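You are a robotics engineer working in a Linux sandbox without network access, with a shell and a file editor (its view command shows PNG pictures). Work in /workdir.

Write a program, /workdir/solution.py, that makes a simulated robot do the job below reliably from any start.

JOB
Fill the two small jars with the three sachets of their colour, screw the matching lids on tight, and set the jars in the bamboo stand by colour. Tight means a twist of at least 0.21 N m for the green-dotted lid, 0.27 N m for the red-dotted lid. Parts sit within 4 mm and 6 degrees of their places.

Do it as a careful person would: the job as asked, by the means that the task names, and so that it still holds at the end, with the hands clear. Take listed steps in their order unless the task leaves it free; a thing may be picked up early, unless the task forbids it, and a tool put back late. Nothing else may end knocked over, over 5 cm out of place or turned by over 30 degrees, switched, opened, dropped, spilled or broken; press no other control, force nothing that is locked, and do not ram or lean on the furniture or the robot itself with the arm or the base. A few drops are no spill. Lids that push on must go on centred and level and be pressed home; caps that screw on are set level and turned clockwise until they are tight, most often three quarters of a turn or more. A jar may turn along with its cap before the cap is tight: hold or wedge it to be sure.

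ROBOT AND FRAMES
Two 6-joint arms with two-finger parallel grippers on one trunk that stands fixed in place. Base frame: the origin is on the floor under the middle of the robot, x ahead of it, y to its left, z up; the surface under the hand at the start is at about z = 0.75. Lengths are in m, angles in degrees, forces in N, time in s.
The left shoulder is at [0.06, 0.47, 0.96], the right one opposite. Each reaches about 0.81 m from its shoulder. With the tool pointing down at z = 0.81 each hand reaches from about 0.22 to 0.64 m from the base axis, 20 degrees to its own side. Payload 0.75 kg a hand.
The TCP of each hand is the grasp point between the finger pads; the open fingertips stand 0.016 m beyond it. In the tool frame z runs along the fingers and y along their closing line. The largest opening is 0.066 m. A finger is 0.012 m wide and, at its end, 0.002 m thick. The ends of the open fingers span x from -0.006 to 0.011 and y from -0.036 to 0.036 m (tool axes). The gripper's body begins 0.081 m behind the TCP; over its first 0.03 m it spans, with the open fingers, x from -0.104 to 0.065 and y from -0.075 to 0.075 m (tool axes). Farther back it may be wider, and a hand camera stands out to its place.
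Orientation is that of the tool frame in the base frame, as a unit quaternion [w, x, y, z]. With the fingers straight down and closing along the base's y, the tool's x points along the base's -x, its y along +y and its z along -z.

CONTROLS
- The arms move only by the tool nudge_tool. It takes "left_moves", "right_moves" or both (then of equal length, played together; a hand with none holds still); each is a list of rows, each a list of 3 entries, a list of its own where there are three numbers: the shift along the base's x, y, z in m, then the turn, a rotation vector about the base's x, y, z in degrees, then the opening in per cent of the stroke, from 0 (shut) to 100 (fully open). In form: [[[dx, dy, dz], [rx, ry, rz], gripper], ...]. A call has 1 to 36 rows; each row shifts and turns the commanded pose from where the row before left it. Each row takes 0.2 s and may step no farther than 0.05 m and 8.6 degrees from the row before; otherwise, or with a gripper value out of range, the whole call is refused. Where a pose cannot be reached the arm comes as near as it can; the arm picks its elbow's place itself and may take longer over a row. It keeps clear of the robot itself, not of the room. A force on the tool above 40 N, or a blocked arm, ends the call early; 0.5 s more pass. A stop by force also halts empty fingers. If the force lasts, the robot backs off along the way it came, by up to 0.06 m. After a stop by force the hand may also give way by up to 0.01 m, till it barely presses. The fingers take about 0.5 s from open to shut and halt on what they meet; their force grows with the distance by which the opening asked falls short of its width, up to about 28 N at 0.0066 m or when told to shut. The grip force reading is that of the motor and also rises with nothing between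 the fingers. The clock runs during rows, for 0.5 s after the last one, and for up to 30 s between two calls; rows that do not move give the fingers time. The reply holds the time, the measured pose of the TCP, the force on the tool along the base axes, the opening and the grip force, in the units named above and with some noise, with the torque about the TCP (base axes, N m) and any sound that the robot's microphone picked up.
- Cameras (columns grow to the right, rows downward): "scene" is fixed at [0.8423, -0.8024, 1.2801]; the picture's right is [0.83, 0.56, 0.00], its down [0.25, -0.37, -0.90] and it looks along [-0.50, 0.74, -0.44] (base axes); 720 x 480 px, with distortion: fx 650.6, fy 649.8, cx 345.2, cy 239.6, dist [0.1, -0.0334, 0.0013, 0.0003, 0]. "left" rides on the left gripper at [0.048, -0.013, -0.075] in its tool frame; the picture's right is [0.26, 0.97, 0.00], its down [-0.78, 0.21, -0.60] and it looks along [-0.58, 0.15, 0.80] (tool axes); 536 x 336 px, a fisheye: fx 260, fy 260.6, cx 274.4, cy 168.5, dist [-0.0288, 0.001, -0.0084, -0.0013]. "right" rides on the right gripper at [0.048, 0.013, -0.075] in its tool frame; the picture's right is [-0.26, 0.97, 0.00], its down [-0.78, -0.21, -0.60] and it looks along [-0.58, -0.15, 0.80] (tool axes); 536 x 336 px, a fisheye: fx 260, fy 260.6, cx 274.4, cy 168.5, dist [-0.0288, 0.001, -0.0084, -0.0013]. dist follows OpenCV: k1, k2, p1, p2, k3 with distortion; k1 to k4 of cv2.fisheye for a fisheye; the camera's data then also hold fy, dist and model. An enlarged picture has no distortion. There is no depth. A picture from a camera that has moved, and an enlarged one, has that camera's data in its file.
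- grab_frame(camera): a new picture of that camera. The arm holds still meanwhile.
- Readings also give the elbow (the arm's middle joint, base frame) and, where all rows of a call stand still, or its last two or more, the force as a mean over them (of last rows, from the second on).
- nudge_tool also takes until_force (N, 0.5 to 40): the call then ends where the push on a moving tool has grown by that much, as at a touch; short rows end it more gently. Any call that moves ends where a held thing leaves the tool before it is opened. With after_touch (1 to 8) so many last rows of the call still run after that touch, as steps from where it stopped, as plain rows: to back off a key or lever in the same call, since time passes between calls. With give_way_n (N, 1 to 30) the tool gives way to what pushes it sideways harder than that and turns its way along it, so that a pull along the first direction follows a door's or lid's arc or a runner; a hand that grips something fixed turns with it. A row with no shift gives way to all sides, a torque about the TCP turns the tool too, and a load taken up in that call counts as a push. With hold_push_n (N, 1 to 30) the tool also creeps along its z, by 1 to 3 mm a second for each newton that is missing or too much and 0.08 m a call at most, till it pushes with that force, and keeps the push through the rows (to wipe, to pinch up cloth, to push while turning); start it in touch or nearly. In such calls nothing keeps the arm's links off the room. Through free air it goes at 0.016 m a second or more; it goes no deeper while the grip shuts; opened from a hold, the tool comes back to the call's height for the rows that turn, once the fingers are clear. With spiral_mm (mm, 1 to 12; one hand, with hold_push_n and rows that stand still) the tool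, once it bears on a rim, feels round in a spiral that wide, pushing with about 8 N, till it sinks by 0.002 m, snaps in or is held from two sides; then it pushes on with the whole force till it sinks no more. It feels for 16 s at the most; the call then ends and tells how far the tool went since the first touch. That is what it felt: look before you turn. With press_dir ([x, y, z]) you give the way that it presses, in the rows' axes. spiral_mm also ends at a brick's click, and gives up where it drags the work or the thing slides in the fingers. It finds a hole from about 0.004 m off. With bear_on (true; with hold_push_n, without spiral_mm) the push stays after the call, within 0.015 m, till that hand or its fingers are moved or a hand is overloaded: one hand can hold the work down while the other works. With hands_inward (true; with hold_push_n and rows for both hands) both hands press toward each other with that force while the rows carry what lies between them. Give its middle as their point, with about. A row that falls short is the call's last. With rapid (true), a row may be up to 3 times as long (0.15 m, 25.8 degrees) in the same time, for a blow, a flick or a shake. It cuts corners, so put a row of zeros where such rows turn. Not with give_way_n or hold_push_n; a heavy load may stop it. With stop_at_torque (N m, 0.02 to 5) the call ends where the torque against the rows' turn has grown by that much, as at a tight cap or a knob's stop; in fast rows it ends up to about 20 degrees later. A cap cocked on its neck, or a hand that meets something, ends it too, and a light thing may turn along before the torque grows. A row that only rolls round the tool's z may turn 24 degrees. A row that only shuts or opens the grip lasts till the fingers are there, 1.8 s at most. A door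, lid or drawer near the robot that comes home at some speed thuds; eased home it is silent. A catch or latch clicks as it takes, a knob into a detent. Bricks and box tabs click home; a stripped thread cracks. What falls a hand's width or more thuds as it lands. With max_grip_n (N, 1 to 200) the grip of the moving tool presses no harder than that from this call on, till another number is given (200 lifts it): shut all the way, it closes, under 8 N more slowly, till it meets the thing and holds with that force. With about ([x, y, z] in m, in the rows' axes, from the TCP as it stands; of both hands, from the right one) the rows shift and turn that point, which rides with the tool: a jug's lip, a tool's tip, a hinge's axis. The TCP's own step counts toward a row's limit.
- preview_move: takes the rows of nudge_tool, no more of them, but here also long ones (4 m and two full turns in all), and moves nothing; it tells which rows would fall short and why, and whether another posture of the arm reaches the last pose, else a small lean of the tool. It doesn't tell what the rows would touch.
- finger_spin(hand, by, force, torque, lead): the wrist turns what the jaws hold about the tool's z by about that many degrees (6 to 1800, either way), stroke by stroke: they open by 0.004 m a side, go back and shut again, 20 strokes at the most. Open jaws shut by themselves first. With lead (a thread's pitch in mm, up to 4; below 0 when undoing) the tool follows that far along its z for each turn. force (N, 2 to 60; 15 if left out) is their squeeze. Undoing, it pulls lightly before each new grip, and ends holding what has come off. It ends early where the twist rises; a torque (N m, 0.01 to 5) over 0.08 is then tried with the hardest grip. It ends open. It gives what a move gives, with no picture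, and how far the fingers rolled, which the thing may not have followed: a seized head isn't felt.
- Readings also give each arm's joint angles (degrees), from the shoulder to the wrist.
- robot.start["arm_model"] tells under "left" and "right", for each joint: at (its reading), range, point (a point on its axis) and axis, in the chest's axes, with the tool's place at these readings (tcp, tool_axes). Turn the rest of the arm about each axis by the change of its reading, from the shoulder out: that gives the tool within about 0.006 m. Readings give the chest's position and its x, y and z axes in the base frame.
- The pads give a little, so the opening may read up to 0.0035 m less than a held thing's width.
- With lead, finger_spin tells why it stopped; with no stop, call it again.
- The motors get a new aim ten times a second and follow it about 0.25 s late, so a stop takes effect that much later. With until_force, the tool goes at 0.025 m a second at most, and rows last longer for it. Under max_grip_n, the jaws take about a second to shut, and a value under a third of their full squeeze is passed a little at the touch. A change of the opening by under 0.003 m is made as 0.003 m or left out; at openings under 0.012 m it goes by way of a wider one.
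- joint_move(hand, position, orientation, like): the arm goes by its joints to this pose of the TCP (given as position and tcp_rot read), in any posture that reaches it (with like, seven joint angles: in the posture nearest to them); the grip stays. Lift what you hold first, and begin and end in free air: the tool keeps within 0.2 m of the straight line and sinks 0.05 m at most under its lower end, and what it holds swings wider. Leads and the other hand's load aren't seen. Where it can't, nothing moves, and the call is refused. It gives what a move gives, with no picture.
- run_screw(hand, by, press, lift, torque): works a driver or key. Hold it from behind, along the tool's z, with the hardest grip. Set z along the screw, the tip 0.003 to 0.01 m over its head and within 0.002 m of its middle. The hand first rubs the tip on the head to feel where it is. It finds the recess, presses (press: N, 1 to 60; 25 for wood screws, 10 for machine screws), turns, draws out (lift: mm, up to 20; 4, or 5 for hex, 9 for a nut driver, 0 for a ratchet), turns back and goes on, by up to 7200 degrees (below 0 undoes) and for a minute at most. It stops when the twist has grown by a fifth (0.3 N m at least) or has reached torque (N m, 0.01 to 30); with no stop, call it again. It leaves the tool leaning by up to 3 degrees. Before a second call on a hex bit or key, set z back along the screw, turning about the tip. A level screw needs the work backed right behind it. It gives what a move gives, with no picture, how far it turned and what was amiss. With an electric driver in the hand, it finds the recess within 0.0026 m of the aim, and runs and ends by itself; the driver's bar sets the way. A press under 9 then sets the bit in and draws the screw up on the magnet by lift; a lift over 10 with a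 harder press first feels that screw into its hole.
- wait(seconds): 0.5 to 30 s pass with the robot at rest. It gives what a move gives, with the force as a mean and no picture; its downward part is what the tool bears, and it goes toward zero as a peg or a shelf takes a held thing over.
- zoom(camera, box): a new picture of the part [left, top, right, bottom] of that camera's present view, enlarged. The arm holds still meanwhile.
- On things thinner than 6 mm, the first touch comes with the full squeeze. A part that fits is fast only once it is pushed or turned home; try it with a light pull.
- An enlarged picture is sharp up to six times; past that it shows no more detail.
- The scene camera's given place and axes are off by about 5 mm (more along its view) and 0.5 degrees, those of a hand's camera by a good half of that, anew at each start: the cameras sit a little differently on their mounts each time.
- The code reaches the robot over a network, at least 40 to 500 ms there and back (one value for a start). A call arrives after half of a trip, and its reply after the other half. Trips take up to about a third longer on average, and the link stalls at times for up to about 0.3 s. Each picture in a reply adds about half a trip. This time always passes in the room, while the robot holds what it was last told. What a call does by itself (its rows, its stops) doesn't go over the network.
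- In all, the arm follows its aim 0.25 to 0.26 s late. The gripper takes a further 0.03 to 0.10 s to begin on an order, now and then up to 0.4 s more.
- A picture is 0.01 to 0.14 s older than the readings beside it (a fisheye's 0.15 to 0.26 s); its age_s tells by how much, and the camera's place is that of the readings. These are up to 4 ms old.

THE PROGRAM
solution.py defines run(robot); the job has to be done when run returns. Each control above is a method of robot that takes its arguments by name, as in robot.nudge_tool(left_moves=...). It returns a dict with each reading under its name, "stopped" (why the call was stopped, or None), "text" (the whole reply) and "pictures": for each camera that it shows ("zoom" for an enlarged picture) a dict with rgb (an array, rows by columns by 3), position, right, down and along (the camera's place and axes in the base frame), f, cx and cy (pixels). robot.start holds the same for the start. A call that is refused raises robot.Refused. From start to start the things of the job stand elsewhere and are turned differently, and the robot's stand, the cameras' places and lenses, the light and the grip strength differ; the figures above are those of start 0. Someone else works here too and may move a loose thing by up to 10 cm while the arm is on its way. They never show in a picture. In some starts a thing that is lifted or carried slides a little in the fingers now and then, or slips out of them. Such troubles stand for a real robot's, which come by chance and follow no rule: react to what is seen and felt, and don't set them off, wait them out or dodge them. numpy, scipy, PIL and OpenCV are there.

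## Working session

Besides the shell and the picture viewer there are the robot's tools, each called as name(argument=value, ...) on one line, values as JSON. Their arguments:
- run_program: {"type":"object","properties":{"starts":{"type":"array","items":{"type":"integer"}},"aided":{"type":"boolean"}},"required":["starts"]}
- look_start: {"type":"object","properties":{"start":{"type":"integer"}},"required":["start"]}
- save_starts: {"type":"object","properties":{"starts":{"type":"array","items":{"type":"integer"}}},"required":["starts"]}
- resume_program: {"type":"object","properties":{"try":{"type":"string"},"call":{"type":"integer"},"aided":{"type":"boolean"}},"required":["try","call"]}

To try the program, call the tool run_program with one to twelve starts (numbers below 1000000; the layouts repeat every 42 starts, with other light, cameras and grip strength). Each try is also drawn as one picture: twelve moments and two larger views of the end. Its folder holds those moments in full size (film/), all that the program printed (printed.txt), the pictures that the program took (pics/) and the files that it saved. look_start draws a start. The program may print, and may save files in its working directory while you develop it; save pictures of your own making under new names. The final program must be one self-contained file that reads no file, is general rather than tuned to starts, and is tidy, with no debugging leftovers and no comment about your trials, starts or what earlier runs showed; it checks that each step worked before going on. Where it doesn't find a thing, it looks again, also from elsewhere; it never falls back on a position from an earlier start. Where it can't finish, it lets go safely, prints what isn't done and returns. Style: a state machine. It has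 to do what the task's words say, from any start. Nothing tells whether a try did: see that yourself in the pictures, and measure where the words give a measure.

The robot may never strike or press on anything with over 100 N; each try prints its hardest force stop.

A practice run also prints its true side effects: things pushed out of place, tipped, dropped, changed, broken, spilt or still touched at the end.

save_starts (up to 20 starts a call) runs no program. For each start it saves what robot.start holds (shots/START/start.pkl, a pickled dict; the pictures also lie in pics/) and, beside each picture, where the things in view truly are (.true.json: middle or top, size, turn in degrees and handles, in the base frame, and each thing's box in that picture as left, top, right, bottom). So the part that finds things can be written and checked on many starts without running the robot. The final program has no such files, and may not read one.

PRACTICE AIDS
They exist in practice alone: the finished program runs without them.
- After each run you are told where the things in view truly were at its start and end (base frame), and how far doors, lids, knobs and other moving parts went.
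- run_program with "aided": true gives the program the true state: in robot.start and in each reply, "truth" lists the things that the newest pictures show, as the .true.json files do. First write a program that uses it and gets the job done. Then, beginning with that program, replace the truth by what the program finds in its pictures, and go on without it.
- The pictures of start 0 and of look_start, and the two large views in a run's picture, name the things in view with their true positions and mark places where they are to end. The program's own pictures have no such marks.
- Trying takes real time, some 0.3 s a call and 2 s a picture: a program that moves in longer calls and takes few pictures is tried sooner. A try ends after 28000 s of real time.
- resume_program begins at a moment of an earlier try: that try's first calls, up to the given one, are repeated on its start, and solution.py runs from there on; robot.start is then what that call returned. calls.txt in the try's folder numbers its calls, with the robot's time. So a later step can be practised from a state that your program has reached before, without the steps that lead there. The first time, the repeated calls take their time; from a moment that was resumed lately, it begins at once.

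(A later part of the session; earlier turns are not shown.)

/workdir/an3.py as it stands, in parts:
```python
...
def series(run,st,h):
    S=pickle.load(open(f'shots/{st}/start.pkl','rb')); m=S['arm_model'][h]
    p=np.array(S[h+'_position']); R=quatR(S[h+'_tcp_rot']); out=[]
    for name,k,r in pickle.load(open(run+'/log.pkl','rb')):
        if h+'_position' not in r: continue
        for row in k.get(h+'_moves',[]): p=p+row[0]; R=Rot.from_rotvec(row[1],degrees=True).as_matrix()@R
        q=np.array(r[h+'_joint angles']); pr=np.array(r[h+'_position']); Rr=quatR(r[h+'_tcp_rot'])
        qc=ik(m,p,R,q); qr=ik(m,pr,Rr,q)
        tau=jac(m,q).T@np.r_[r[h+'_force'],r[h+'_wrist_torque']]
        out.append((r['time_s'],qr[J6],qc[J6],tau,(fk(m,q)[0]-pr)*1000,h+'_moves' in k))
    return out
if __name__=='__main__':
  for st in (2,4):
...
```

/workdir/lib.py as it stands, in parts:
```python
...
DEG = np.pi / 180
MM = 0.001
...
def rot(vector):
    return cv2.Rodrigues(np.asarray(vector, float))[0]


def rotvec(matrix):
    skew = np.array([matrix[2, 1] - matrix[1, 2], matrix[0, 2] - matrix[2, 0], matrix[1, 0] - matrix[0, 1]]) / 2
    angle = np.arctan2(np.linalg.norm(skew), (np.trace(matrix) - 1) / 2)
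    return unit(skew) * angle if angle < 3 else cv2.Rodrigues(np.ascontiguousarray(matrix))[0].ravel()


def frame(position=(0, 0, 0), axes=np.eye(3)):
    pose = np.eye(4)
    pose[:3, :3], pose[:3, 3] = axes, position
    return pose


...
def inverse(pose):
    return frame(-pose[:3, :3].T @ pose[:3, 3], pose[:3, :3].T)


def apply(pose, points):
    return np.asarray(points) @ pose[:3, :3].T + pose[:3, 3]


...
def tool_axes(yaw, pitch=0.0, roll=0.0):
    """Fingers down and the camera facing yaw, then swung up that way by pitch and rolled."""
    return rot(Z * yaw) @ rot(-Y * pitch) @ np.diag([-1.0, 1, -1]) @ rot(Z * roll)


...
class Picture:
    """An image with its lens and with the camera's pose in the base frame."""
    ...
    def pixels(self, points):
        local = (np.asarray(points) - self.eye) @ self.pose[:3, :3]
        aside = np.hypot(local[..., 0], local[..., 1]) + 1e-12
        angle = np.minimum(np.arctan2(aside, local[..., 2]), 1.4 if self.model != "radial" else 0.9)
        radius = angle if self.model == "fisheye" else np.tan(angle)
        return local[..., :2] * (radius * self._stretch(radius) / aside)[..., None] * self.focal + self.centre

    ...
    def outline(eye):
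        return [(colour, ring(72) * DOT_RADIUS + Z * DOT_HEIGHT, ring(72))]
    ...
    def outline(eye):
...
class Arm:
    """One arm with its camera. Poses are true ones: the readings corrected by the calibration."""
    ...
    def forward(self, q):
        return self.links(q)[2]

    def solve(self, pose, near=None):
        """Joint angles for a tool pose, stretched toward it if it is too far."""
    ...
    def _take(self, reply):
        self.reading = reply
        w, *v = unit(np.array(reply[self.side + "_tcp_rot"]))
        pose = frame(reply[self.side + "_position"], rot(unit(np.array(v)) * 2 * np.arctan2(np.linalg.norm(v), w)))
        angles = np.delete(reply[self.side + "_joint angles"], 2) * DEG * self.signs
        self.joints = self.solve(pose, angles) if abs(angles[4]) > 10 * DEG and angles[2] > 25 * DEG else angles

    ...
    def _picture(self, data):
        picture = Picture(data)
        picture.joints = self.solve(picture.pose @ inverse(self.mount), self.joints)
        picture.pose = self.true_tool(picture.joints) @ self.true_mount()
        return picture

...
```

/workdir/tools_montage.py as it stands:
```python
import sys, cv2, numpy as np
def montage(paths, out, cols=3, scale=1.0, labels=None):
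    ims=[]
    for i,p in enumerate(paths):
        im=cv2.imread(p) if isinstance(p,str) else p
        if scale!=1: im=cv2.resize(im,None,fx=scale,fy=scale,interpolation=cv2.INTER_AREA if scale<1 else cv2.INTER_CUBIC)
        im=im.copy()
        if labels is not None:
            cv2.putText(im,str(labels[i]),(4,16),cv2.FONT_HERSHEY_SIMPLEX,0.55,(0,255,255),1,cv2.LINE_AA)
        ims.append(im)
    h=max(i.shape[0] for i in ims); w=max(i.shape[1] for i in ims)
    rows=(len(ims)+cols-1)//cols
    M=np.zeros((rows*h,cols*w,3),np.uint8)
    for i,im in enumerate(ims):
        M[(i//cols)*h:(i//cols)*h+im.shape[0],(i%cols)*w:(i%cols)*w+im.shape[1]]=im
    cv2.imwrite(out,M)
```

```bash
cd /workdir; cat > an4.py <<'E'
from lib import *
import pickle,sys
np.set_printoptions(suppress=True,linewidth=220,formatter={'float':lambda x:'%5.2f'%x})
class Rb: pass
def replay(run,h):
    r=Rb(); r.start=pickle.load(open(run+'/start.pkl','rb')); a=Arm(r,h); cmd=a.command; out=[]
    for i,(n,k,rep) in enumerate(pickle.load(open(run+'/log.pkl','rb'))):
        if h+'_position' not in rep: continue
        rows=k.get(h+'_moves',[])
        q0=a.joints; c0=a.solve(cmd,q0)
        for row in rows: cmd=frame(cmd[:3,3]+row[0],rot(np.array(row[1])*DEG)@cmd[:3,:3])
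        a._take(rep); c=a.solve(cmd,a.joints)
        if rows: out.append((i,len(rows),(c-c0)/DEG,(a.joints-q0)/DEG,(c-a.joints)/DEG,rep))
    return out
if __name__=='__main__':
    for i,n,dc,dq,lag,rep in replay(sys.argv[1],sys.argv[2])[int(sys.argv[3]):int(sys.argv[4])]:
        print('%3d %2d'%(i,n),'dc',np.clip(dc,-9,9),'dq',np.clip(dq,-9,9),'lag',lag)
E
python3 an4.py runs/006_start12 right 5 45
```

```text
 18  2 dc [ 0.41 -0.00 -0.23 -0.27  0.12 -0.00] dq [ 0.06  0.34 -0.50  0.10  0.51 -0.18] lag [ 0.43  0.84 -0.45 -0.59 -0.15  0.24]
 19  3 dc [-0.00  0.00  0.00  0.00  0.00  0.00] dq [ 0.04 -0.04  0.03 -0.07 -0.09  0.05] lag [ 0.40  0.88 -0.48 -0.53 -0.07  0.19]
 22  3 dc [ 0.00 -0.00  0.00  0.00  0.00  0.00] dq [ 0.03  0.07 -0.13 -0.10  0.12  0.05] lag [ 0.36  0.81 -0.35 -0.43 -0.19  0.15]
 25  3 dc [-0.00  0.00  0.00 -0.00 -0.00  0.00] dq [-0.02  0.03 -0.06 -0.00  0.03 -0.13] lag [ 0.38  0.79 -0.30 -0.43 -0.22  0.28]
 28  3 dc [ 0.00  0.00 -0.00  0.00  0.00  0.00] dq [ 0.02 -0.05  0.05 -0.07 -0.09  0.04] lag [ 0.35  0.84 -0.34 -0.36 -0.13  0.24]
 31  1 dc [-3.76  2.50 -3.22  0.22  0.68 -3.49] dq [-3.46  2.15 -2.43  0.06 -0.04 -3.47] lag [ 0.06  1.19 -1.14 -0.20  0.59  0.22]
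 32  1 dc [ 0.00  0.00 -0.30  0.00  0.50  0.10] dq [-0.19  0.29 -0.51  0.08  0.57 -0.20] lag [ 0.25  0.89 -0.93 -0.28  0.51  0.52]
 33  2 dc [ 0.29 -1.97 -0.04 -0.29  0.00  0.23] dq [ 0.11  0.01 -0.31 -0.04  0.45  0.11] lag [ 0.43 -1.09 -0.66 -0.53  0.06  0.64]
 34  2 dc [ 0.00 -0.20  0.73 -0.00 -0.32  0.12] dq [-0.03 -0.22 -0.10  0.08 -0.00 -0.04] lag [ 0.46 -1.07  0.17 -0.61 -0.26  0.80]
 35  2 dc [ 0.03 -0.05  0.20 -0.02 -0.32  0.16] dq [ 0.05 -0.13  0.23 -0.02 -0.36  0.51] lag [ 0.45 -1.00  0.14 -0.61 -0.21  0.46]
 36  2 dc [ 0.00  0.00  0.04  0.00  0.00 -0.11] dq [ 0.01 -0.03  0.04 -0.00 -0.01  0.01] lag [ 0.43 -0.96  0.13 -0.61 -0.20  0.33]
 37  2 dc [-0.00  2.02  0.00  0.00  0.00 -0.16] dq [ 0.29 -0.05  0.50 -0.36 -0.37  0.12] lag [ 0.14  1.11 -0.37 -0.25  0.16  0.05]
 43 15 dc [ 3.06 -6.35  9.00  0.34 -9.00 -9.00] dq [ 2.20 -3.89  9.00  1.48 -7.60 -9.00] lag [ 1.01 -1.35  0.87 -1.39 -1.48  0.91]
 44  1 dc [ 0.77 -0.33  0.75 -1.40 -1.35  0.71] dq [ 0.68 -0.25  0.74 -1.26 -1.08 -0.09] lag [ 1.10 -1.43  0.89 -1.53 -1.74  1.71]
 45  2 dc [ 0.06 -0.04  0.00 -0.00 -0.15  0.75] dq [ 0.35 -0.26  0.16 -0.19 -0.37  0.82] lag [ 0.81 -1.21  0.73 -1.34 -1.52  1.65]
 46  2 dc [-0.31  2.09 -0.68  0.22  0.21  0.00] dq [-0.22  0.46 -0.19  0.07  0.20  0.33] lag [ 0.72  0.42  0.24 -1.20 -1.51  1.32]
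 47  2 dc [-0.00 -2.07  0.72  0.06 -0.20 -0.20] dq [-0.10 -0.30  0.20  0.14 -0.12 -0.15] lag [ 0.83 -1.35  0.75 -1.29 -1.59  1.27]
 48  2 dc [ 0.21  0.00 -0.72  0.00 -0.00 -0.05] dq [ 0.14 -0.14  0.10 -0.10 -0.20  0.09] lag [ 0.90 -1.21 -0.06 -1.19 -1.39  1.14]
 53 21 dc [-0.00  1.88 -0.10 -0.04  0.13  9.00] dq [ 0.93 -0.14  0.23 -1.57 -1.28  9.00] lag [-0.03  0.81 -0.39  0.34  0.02 -0.02]
 54  1 dc [-0.89  0.20 -0.37  1.58  1.39 -1.18] dq [-0.58 -0.00  0.00  1.40  1.10 -0.57] lag [-0.34  1.01 -0.76  0.52  0.31 -0.64]
 55  2 dc [-0.41  0.20 -0.37  0.27  0.39 -0.41] dq [-0.52  0.05 -0.11  0.12  0.45 -0.59] lag [-0.23  1.16 -1.02  0.68  0.25 -0.45]
 56  2 dc [ 0.28  0.15 -0.26  0.06 -0.18 -0.03] dq [ 0.14  0.25 -0.42  0.00  0.17  0.03] lag [-0.09  1.06 -0.86  0.73 -0.10 -0.51]
 62 10 dc [-9.00  9.00 -9.00  0.84  9.00 -9.00] dq [-9.00  9.00 -9.00  2.36  9.00 -9.00] lag [ 0.22  0.85 -0.95 -0.79  0.26 -0.27]
 63  1 dc [ 0.72 -2.10 -0.08 -1.13  0.11  0.24] dq [ 0.34  0.13 -0.63 -0.91  0.48 -0.13] lag [ 0.60 -1.38 -0.40 -1.02 -0.11  0.11]
 64  2 dc [ 0.10 -0.23  0.95 -0.32 -0.34  0.18] dq [ 0.04 -0.07  0.21 -0.37 -0.18 -0.08] lag [ 0.66 -1.55  0.33 -0.97 -0.27  0.37]
 65  2 dc [ 0.02 -0.17  0.17 -0.00 -0.09  0.26] dq [ 0.13 -0.35  0.37 -0.20 -0.11  0.15] lag [ 0.55 -1.36  0.13 -0.77 -0.26  0.49]
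 66  2 dc [ 0.00  1.94  0.00  0.22  0.00  0.12] dq [ 0.09  0.02  0.26 -0.01 -0.14  0.32] lag [ 0.45  0.56 -0.13 -0.54 -0.12  0.29]
 67  2 dc [-0.26  0.00 -0.74  0.16 -0.00 -0.15] dq [-0.13  0.10 -0.52  0.31  0.24  0.11] lag [ 0.32  0.46 -0.35 -0.69 -0.37  0.02]
 68  2 dc [ 0.00  0.00  0.79  0.00 -0.09 -0.12] dq [-0.03  0.02  0.67  0.01 -0.58 -0.05] lag [ 0.36  0.44 -0.23 -0.70  0.12 -0.05]
 74  9 dc [ 9.00 -9.00  9.00  4.24 -9.00 -9.00] dq [ 9.00 -9.00  9.00  4.51 -9.00 -9.00] lag [ 0.81 -0.75  0.61 -0.98 -1.33  0.72]
 75  1 dc [ 0.25  2.51  0.54 -0.48 -1.22  0.73] dq [ 0.03  0.81  0.49  0.08 -1.18 -0.11] lag [ 1.03  0.95  0.67 -1.54 -1.37  1.57]
 76  2 dc [ 0.12 -1.95  0.04 -0.29 -0.03  0.68] dq [ 0.18 -0.02  0.06 -0.12 -0.08  0.75] lag [ 0.97 -0.98  0.64 -1.70 -1.32  1.50]
 77  2 dc [ 0.00 -0.05  0.00 -0.16 -0.00 -0.00] dq [ 0.31 -0.10  0.01 -0.64 -0.11  0.48] lag [ 0.66 -0.93  0.63 -1.22 -1.21  1.02]
 78  2 dc [-0.24 -0.00  0.00  0.35  0.15 -0.34] dq [-0.05 -0.12  0.05  0.13 -0.06 -0.11] lag [ 0.48 -0.81  0.58 -1.00 -1.01  0.78]
 83 11 dc [ 2.99  9.00 -9.00 -9.00  9.00 -9.00] dq [ 2.89  9.00 -9.00 -9.00  9.00 -9.00] lag [ 0.58 -0.28  0.40 -1.10 -1.27  0.27]
 84  1 dc [-0.52 -3.07  1.06  0.22 -0.30 -0.60] dq [-0.20 -0.58 -0.08 -0.04  0.11 -0.75] lag [ 0.26 -2.77  1.54 -0.84 -1.68  0.42]
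 85  2 dc [-0.04 -0.39  0.40  0.05 -0.17  0.16] dq [-0.14 -0.18 -0.03  0.13  0.13  0.00] lag [ 0.36 -2.98  1.98 -0.93 -1.97  0.57]
 86  2 dc [ 0.27 -0.19  0.43  0.00 -0.29  0.04] dq [ 0.02 -0.29  0.48 -0.03 -0.07  0.04] lag [ 0.61 -2.89  1.94 -0.90 -2.19  0.57]
 87  2 dc [ 0.00 -0.06  0.00  0.00 -0.22  0.00] dq [ 0.01 -0.02 -0.01  0.00  0.03  0.00] lag [ 0.60 -2.93  1.94 -0.90 -2.44  0.57]
 88  2 dc [ 0.00 -0.07  0.04 -0.00 -0.25 -0.00] dq [-0.02 -0.29  0.19  0.18 -0.57 -0.05] lag [ 0.62 -2.71  1.79 -1.09 -2.12  0.61]
```

```bash
cd /workdir; cat > an5.py <<'E'
from lib import *
import pickle,sys
np.set_printoptions(suppress=True,linewidth=220,formatter={'float':lambda x:'%5.2f'%x})
class Rb: pass
def samples(run,h):
    r=Rb(); r.start=pickle.load(open(run+'/start.pkl','rb')); a=Arm(r,h); cmd=a.command; out=[]
    for i,(n,k,rep) in enumerate(pickle.load(open(run+'/log.pkl','rb'))):
        if h+'_position' not in rep: continue
        rows=k.get(h+'_moves',[]); q0=a.joints; cs=[a.solve(cmd,q0)]
        for row in rows: cmd=frame(cmd[:3,3]+row[0],rot(np.array(row[1])*DEG)@cmd[:3,:3]); cs.append(a.solve(cmd,cs[-1]))
        a._take(rep)
        if rows:
            dq=a.joints-q0; s=np.sign(dq)*(abs(dq)>0.2*DEG)
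            if len(rows)>2: d=cs[-1]-cs[-3]; s=s*(np.sign(d)==s)*(abs(d)>0.1*DEG)
            out.append((cmd,a.joints,s,i))
    return a,out
def grav(a,q):
    u,f,h=np.sin(q[1]+a.crank),np.sin(q[1]+q[2]),np.sin(q[1]+q[2]+q[4]); return u,f,h
for run in sys.argv[1:]:
  for h in('right','left'):
    a,S=samples(run,h)
    def F(p,full=False):
        o=[]
        for cmd,q,s,i in S:
            c=a.solve(frame(cmd[:3,3]+p[:3]*MM,cmd[:3,:3]@rot(p[3:6]*DEG)),q); u,f,hh=grav(a,q)
            sag=np.array([0,p[12]*u+p[13]*f,p[14]*f,0,p[15]*hh,0])
            w=p[6:12]+np.array([0,p[16]*u,0,0,0,0])
            o.append(((c-q)/DEG-s*w+sag)*abs(s))
        return np.array(o) if full else np.r_[np.concatenate(o),p*0.01]
    r=least_squares(F,np.zeros(17),loss='soft_l1',f_scale=0.15); E=F(r.x,True); n=np.array([abs(s[2]) for s in S]).sum(0)
    print(run,h,'d',r.x[:3],'E',r.x[3:6],'w',r.x[6:12],'sag',r.x[12:],'rms',np.sqrt((E**2).sum(0)/n))
    q0=pickle.load(open(run+'/start.pkl','rb')); print('    start off from DOWN',rotvec(np.array(q0['arm_model'][h]['tool_axes'])@tool_axes(0))/DEG)
E
python3 an5.py runs/006_*
```

```text
runs/006_start12 right d [-1.41 -1.36  7.26] E [-0.78 -0.71  0.03] w [ 0.12  0.71  0.43  0.15  0.20  0.14] sag [ 1.01  0.96  0.12  0.64  0.73] rms [ 0.15  0.12  0.23  0.15  0.23  0.21]
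    start off from DOWN [-0.44 -0.40  0.09]
runs/006_start12 left d [-0.43  1.49  7.79] E [ 0.75 -0.91 -0.03] w [ 0.20  0.71  0.27  0.07  0.16  0.14] sag [ 0.25  1.26  0.29  0.69  0.58] rms [ 0.13  0.16  0.43  0.14  0.32  0.22]
    start off from DOWN [ 0.53 -0.36 -0.02]
runs/006_start2 right d [-0.24 -0.67  8.04] E [-0.86 -0.77  0.08] w [ 0.17  0.73  0.41  0.12  0.25  0.15] sag [ 0.98  0.86  0.34  0.69  0.65] rms [ 0.18  0.14  0.20  0.18  0.23  0.24]
    start off from DOWN [-0.49 -0.33  0.04]
runs/006_start2 left d [-1.41  0.99  9.87] E [ 1.10 -0.90 -0.15] w [ 0.11  0.68  0.45  0.08  0.20  0.22] sag [ 1.02  1.29  0.07  0.47  0.92] rms [ 0.13  0.18  0.30  0.21  0.28  0.21]
    start off from DOWN [ 0.66 -0.42 -0.04]
runs/006_start21 right d [ 0.26  0.09  8.98] E [-0.83 -0.97  0.06] w [ 0.13  0.69  0.51  0.04  0.32  0.15] sag [ 0.99  0.85  0.31  0.14  0.72] rms [ 0.11  0.16  0.30  0.14  0.26  0.24]
    start off from DOWN [-0.46 -0.54  0.11]
runs/006_start21 left d [-0.10  0.68  8.59] E [ 0.84 -0.77 -0.06] w [ 0.14  0.65  0.42  0.07  0.18  0.17] sag [ 0.93  0.97  0.28  0.44  0.78] rms [ 0.06  0.18  0.31  0.15  0.23  0.20]
    start off from DOWN [ 0.64 -0.37 -0.11]
runs/006_start34 right d [-1.02 -0.03  8.19] E [-0.83 -0.79 -0.07] w [ 0.15  0.76  0.49  0.13  0.15  0.07] sag [ 0.89  0.96  0.17  0.32  0.44] rms [ 0.12  0.24  0.30  0.24  0.29  0.29]
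    start off from DOWN [-0.38 -0.62  0.05]
runs/006_start34 left d [ 0.53  0.41 11.51] E [ 1.01 -0.83 -0.06] w [ 0.16  0.92  0.53  0.06  0.19  0.19] sag [ 0.28  1.04  0.64  0.80  0.50] rms [ 0.15  0.17  0.32  0.13  0.26  0.22]
    start off from DOWN [ 0.58 -0.54 -0.12]
```

```bash
cd /workdir; cat > an6.py <<'E'
from lib import *
import pickle,sys
exec(open('an5.py').read().split('for run in sys')[0])
D=[(run,h)+samples(run,h) for run in sys.argv[1:] for h in('right','left')]
class Rb: pass
Q0=[]
for run,h,a,S in D:
    r=Rb(); r.start=pickle.load(open(run+'/start.pkl','rb')); Q0.append(Arm(r,h).joints)
def sag(a,q,p):
    u,f,hh=grav(a,q); return np.array([0,p[6]*u+p[7]*f+p[13]*hh,p[8]*f+p[14]*hh,0,p[9]*hh,0])
def F(p,full=False):
    O=[]
    for (run,h,a,S),q0 in zip(D,Q0):
        T0=a.forward(q0); C0=a.forward(q0-sag(a,q0,p)*DEG); d=C0[:3,3]-T0[:3,3]; E=T0[:3,:3].T@C0[:3,:3]; o=[]
        for cmd,q,s,i in S:
            c=a.solve(frame(cmd[:3,3]+d,cmd[:3,:3]@E),q); u,f,hh=grav(a,q)
            w=p[:6]+np.array([0,p[10]*u,p[11]*u,0,p[12]*hh,0])
            o.append(((c-q)/DEG-s*w+sag(a,q,p))*abs(s))
        O.append(np.array(o))
    return O if full else np.r_[np.concatenate(O).ravel(),p*0.05]
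r=least_squares(F,np.zeros(15),loss='soft_l1',f_scale=0.15); print(r.x)
for (run,h,a,S),E in zip(D,F(r.x,True)):
    n=np.array([abs(s[2]) for s in S]).sum(0); sg=np.array([s[2] for s in S]); print(run,h,'rms',np.sqrt((E**2).sum(0)/n),'dw',(E*sg).sum(0)/n,'b',E.sum(0)/n)
E=F(r.x,True)[0]
for (cmd,q,s,i),e in list(zip(D[0][3],E))[:50]:
    if abs(s).sum()>2: print(i,(q/DEG).round().astype(int),s.astype(int),e)
E
python3 an6.py runs/006_*
```

```text
[ 0.16  0.86  0.40  0.08  0.22  0.15  1.04  0.71  0.05  0.24  0.45  0.11  0.03  0.40  0.32]
runs/006_start12 right rms [ 0.15  0.31  0.25  0.19  0.22  0.25] dw [-0.02 -0.03 -0.03  0.06 -0.04 -0.02] b [-0.04 -0.27 -0.07  0.05  0.02 -0.12]
runs/006_start12 left rms [ 0.15  0.25  0.67  0.17  0.36  0.22] dw [ 0.06  0.03 -0.07  0.00 -0.07  0.01] b [-0.01  0.05 -0.47 -0.03  0.17  0.01]
runs/006_start2 right rms [ 0.21  0.33  0.24  0.19  0.25  0.28] dw [ 0.04  0.00 -0.00  0.06  0.06 -0.02] b [-0.05 -0.29  0.13  0.02 -0.10 -0.09]
runs/006_start2 left rms [ 0.12  0.41  0.35  0.14  0.32  0.25] dw [-0.02  0.04  0.01  0.02 -0.01  0.10] b [ 0.02 -0.34 -0.05 -0.02 -0.01  0.13]
runs/006_start21 right rms [ 0.11  0.24  0.38  0.15  0.30  0.25] dw [-0.02 -0.05  0.08 -0.03  0.11 -0.02] b [ 0.03 -0.15 -0.25  0.04  0.13 -0.06]
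runs/006_start21 left rms [ 0.07  0.33  0.35  0.17  0.24  0.20] dw [-0.02 -0.07 -0.05 -0.00 -0.05  0.02] b [ 0.00 -0.23 -0.16 -0.10  0.02  0.03]
runs/006_start34 right rms [ 0.13  0.43  0.36  0.21  0.38  0.32] dw [-0.01 -0.06  0.05 -0.01 -0.09 -0.09] b [ 0.00 -0.33  0.07 -0.03 -0.16  0.10]
runs/006_start34 left rms [ 0.15  0.42  0.37  0.15  0.40  0.22] dw [ 0.01  0.16 -0.02 -0.03 -0.06  0.04] b [-0.04 -0.34  0.09 -0.08 -0.26  0.02]
13 [34  6 94  0 80 34] [-1  0  1  0 -1 -1] [-0.23  0.00  0.30  0.00 -0.28 -0.07]
14 [34  7 94  1 80 34] [-1  0  0  1 -1  0] [-0.02  0.00 -0.00  0.00  0.03  0.00]
15 [35  7 93  0 80 35] [ 1  0 -1 -1  1  1] [-0.19 -0.00  0.34  0.01 -0.25 -0.41]
16 [35  6 94  0 80 35] [ 0 -1  1  1 -1 -1] [-0.00 -0.09 -0.08  0.11  0.13 -0.10]
18 [34  7 93  0 80 34] [ 0  1 -1  0  1  0] [ 0.00 -0.48  0.32 -0.00 -0.39 -0.00]
31 [31  9 91  0 80 31] [-1  1 -1  0  0 -1] [-0.07 -0.09 -0.33  0.00  0.00  0.02]
32 [31  9 90  0 81 31] [ 0  1 -1  0  1 -1] [-0.00 -0.37 -0.13  0.00  0.25  0.33]
35 [31  9 90  0 81 31] [ 0  0  1  0 -1  1] [ 0.00 -0.00  0.00 -0.00 -0.01 -0.04]
37 [31  9 91  0 81 31] [ 1  0  1 -1 -1  0] [-0.30  0.00 -0.43  0.19  0.34 -0.00]
43 [ 33   5 103   1  73 -47] [ 1 -1  1  0 -1 -1] [ 0.15 -0.13 -0.11 -0.00  0.18  0.02]
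44 [ 34   5 104   0  72 -47] [ 1 -1  1 -1 -1  0] [ 0.25 -0.23 -0.09 -0.27 -0.09  0.00]
45 [ 34   4 104   0  72 -46] [ 1 -1  0  0 -1  1] [-0.04 -0.02  0.00 -0.00  0.12  0.38]
46 [ 34   5 104   0  72 -46] [-1  1  0  0  1  1] [ 0.19 -0.39 -0.00 -0.00 -0.33  0.08]
54 [ 35   4 104   0  71  65] [-1  0  0  1  1 -1] [-0.14  0.00 -0.00  0.16  0.12 -0.35]
55 [ 34   4 104   0  72  64] [-1  0  0  0  1 -1] [-0.03  0.00 -0.00  0.00  0.05 -0.17]
62 [ 22  22  77   2 101   3] [-1  1 -1  0  1 -1] [-0.10 -0.29 -0.34 -0.00  0.19 -0.41]
63 [ 23  23  76   1 101   3] [ 1  0 -1 -1  1  0] [-0.04 -0.00  0.10 -0.26 -0.13 -0.00]
65 [ 23  22  77   1 101   3] [ 0 -1  1 -1  0  0] [ 0.00 -0.25 -0.27 -0.02 -0.00  0.00]
67 [ 23  22  77   1 101   3] [ 0  0 -1  1  1  0] [-0.00  0.00  0.24 -0.11 -0.43 -0.00]
74 [ 32  -7 114   6  59 -20] [ 1 -1  1  1 -1 -1] [-0.14 -0.01  0.01  0.34 -0.03 -0.52]
75 [ 32  -6 114   6  58 -20] [ 0  1  1  0 -1  0] [ 0.00 -0.17  0.16 -0.00 -0.11  0.00]
77 [ 33  -7 115   5  58 -19] [ 1  0  0 -1  0  1] [-0.28 -0.00  0.00  0.27 -0.00 -0.57]
83 [ 36  31  58  -9  96 -64] [ 1  1 -1 -1  1 -1] [-0.03 -0.19 -0.46 -0.08  0.32 -0.18]
91 [ 29  23  79  12  60 -36] [-1 -1  1  1 -1  1] [ 0.01 -0.37  0.29  0.26 -0.08 -0.13]
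93 [ 29  24  78  12  61 -35] [ 0  1 -1 -1  1  1] [ 0.00 -0.17 -0.10  0.14  0.32 -0.26]
```

```bash
cd /workdir; cat > devdata.py <<'E'
from lib import *
import pickle,glob,json
np.set_printoptions(suppress=True,linewidth=220,precision=2)
class Rb: pass
def load(run):
    """arms and list of (call index, camera, data dict with path)"""
    r=Rb(); r.start=pickle.load(open(run+'/start.pkl','rb')); log=pickle.load(open(run+'/log.pkl','rb'))
    files=sorted(glob.glob(run+'/pics/*.png'),key=lambda f:int(f.split('/')[-1].split('_')[0]))[3:]; pics={}; fi=0; last=r.start
    for i,(n,k,rep) in enumerate(log):
        if 'left_position' in rep: last=rep
        for c,p in (rep.get('pictures') or {}).items():
            pics[i+1]=(k.get('camera'),dict(p,path=files[fi]),last); fi+=1
    return {h:Arm(r,h) for h in('left','right')},pics,log,r.start
def pic(arms,entry):
    cam,d,last=entry; d=dict(d,rgb=cv2.imread(d['path'])[...,::-1])
    if cam=='scene': return Picture(d)
    a=arms[cam]; a._take(last); return a._picture(d)
def draw(p,outline,pose,im=None,col=(255,0,255)):
    im=np.ascontiguousarray(p.rgb[...,::-1].astype(np.uint8)) if im is None else im
    for k,pts,o in outline(apply(inverse(pose),p.eye)):
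        if len(pts):
            for u in p.pixels(apply(pose,pts)): cv2.circle(im,(int(u[0]*16),int(u[1]*16)),20,col,-1,cv2.LINE_AA,4)
    return im
E
python3 - <<'E'
from devdata import *
from tools_montage import montage
run='runs/006_start2'
arms,pics,log,S=load(run); marks=pickle.load(open(run+'/marks.pkl','rb'))
ims=[pics[m[4]][1]['path'] for m in marks if m[1]=='finger']
montage(ims[:6]+ims[8:14],'tmp/m1.png',6,0.55)
ims=[pics[m[4]][1]['path'] for m in marks if m[1]=='jar'][:18:2]+[pics[m[4]][1]['path'] for m in marks if m[1]=='rack'][:6]
montage(ims,'tmp/m2.png',5,0.7)
E
```

```text
(no output)
```

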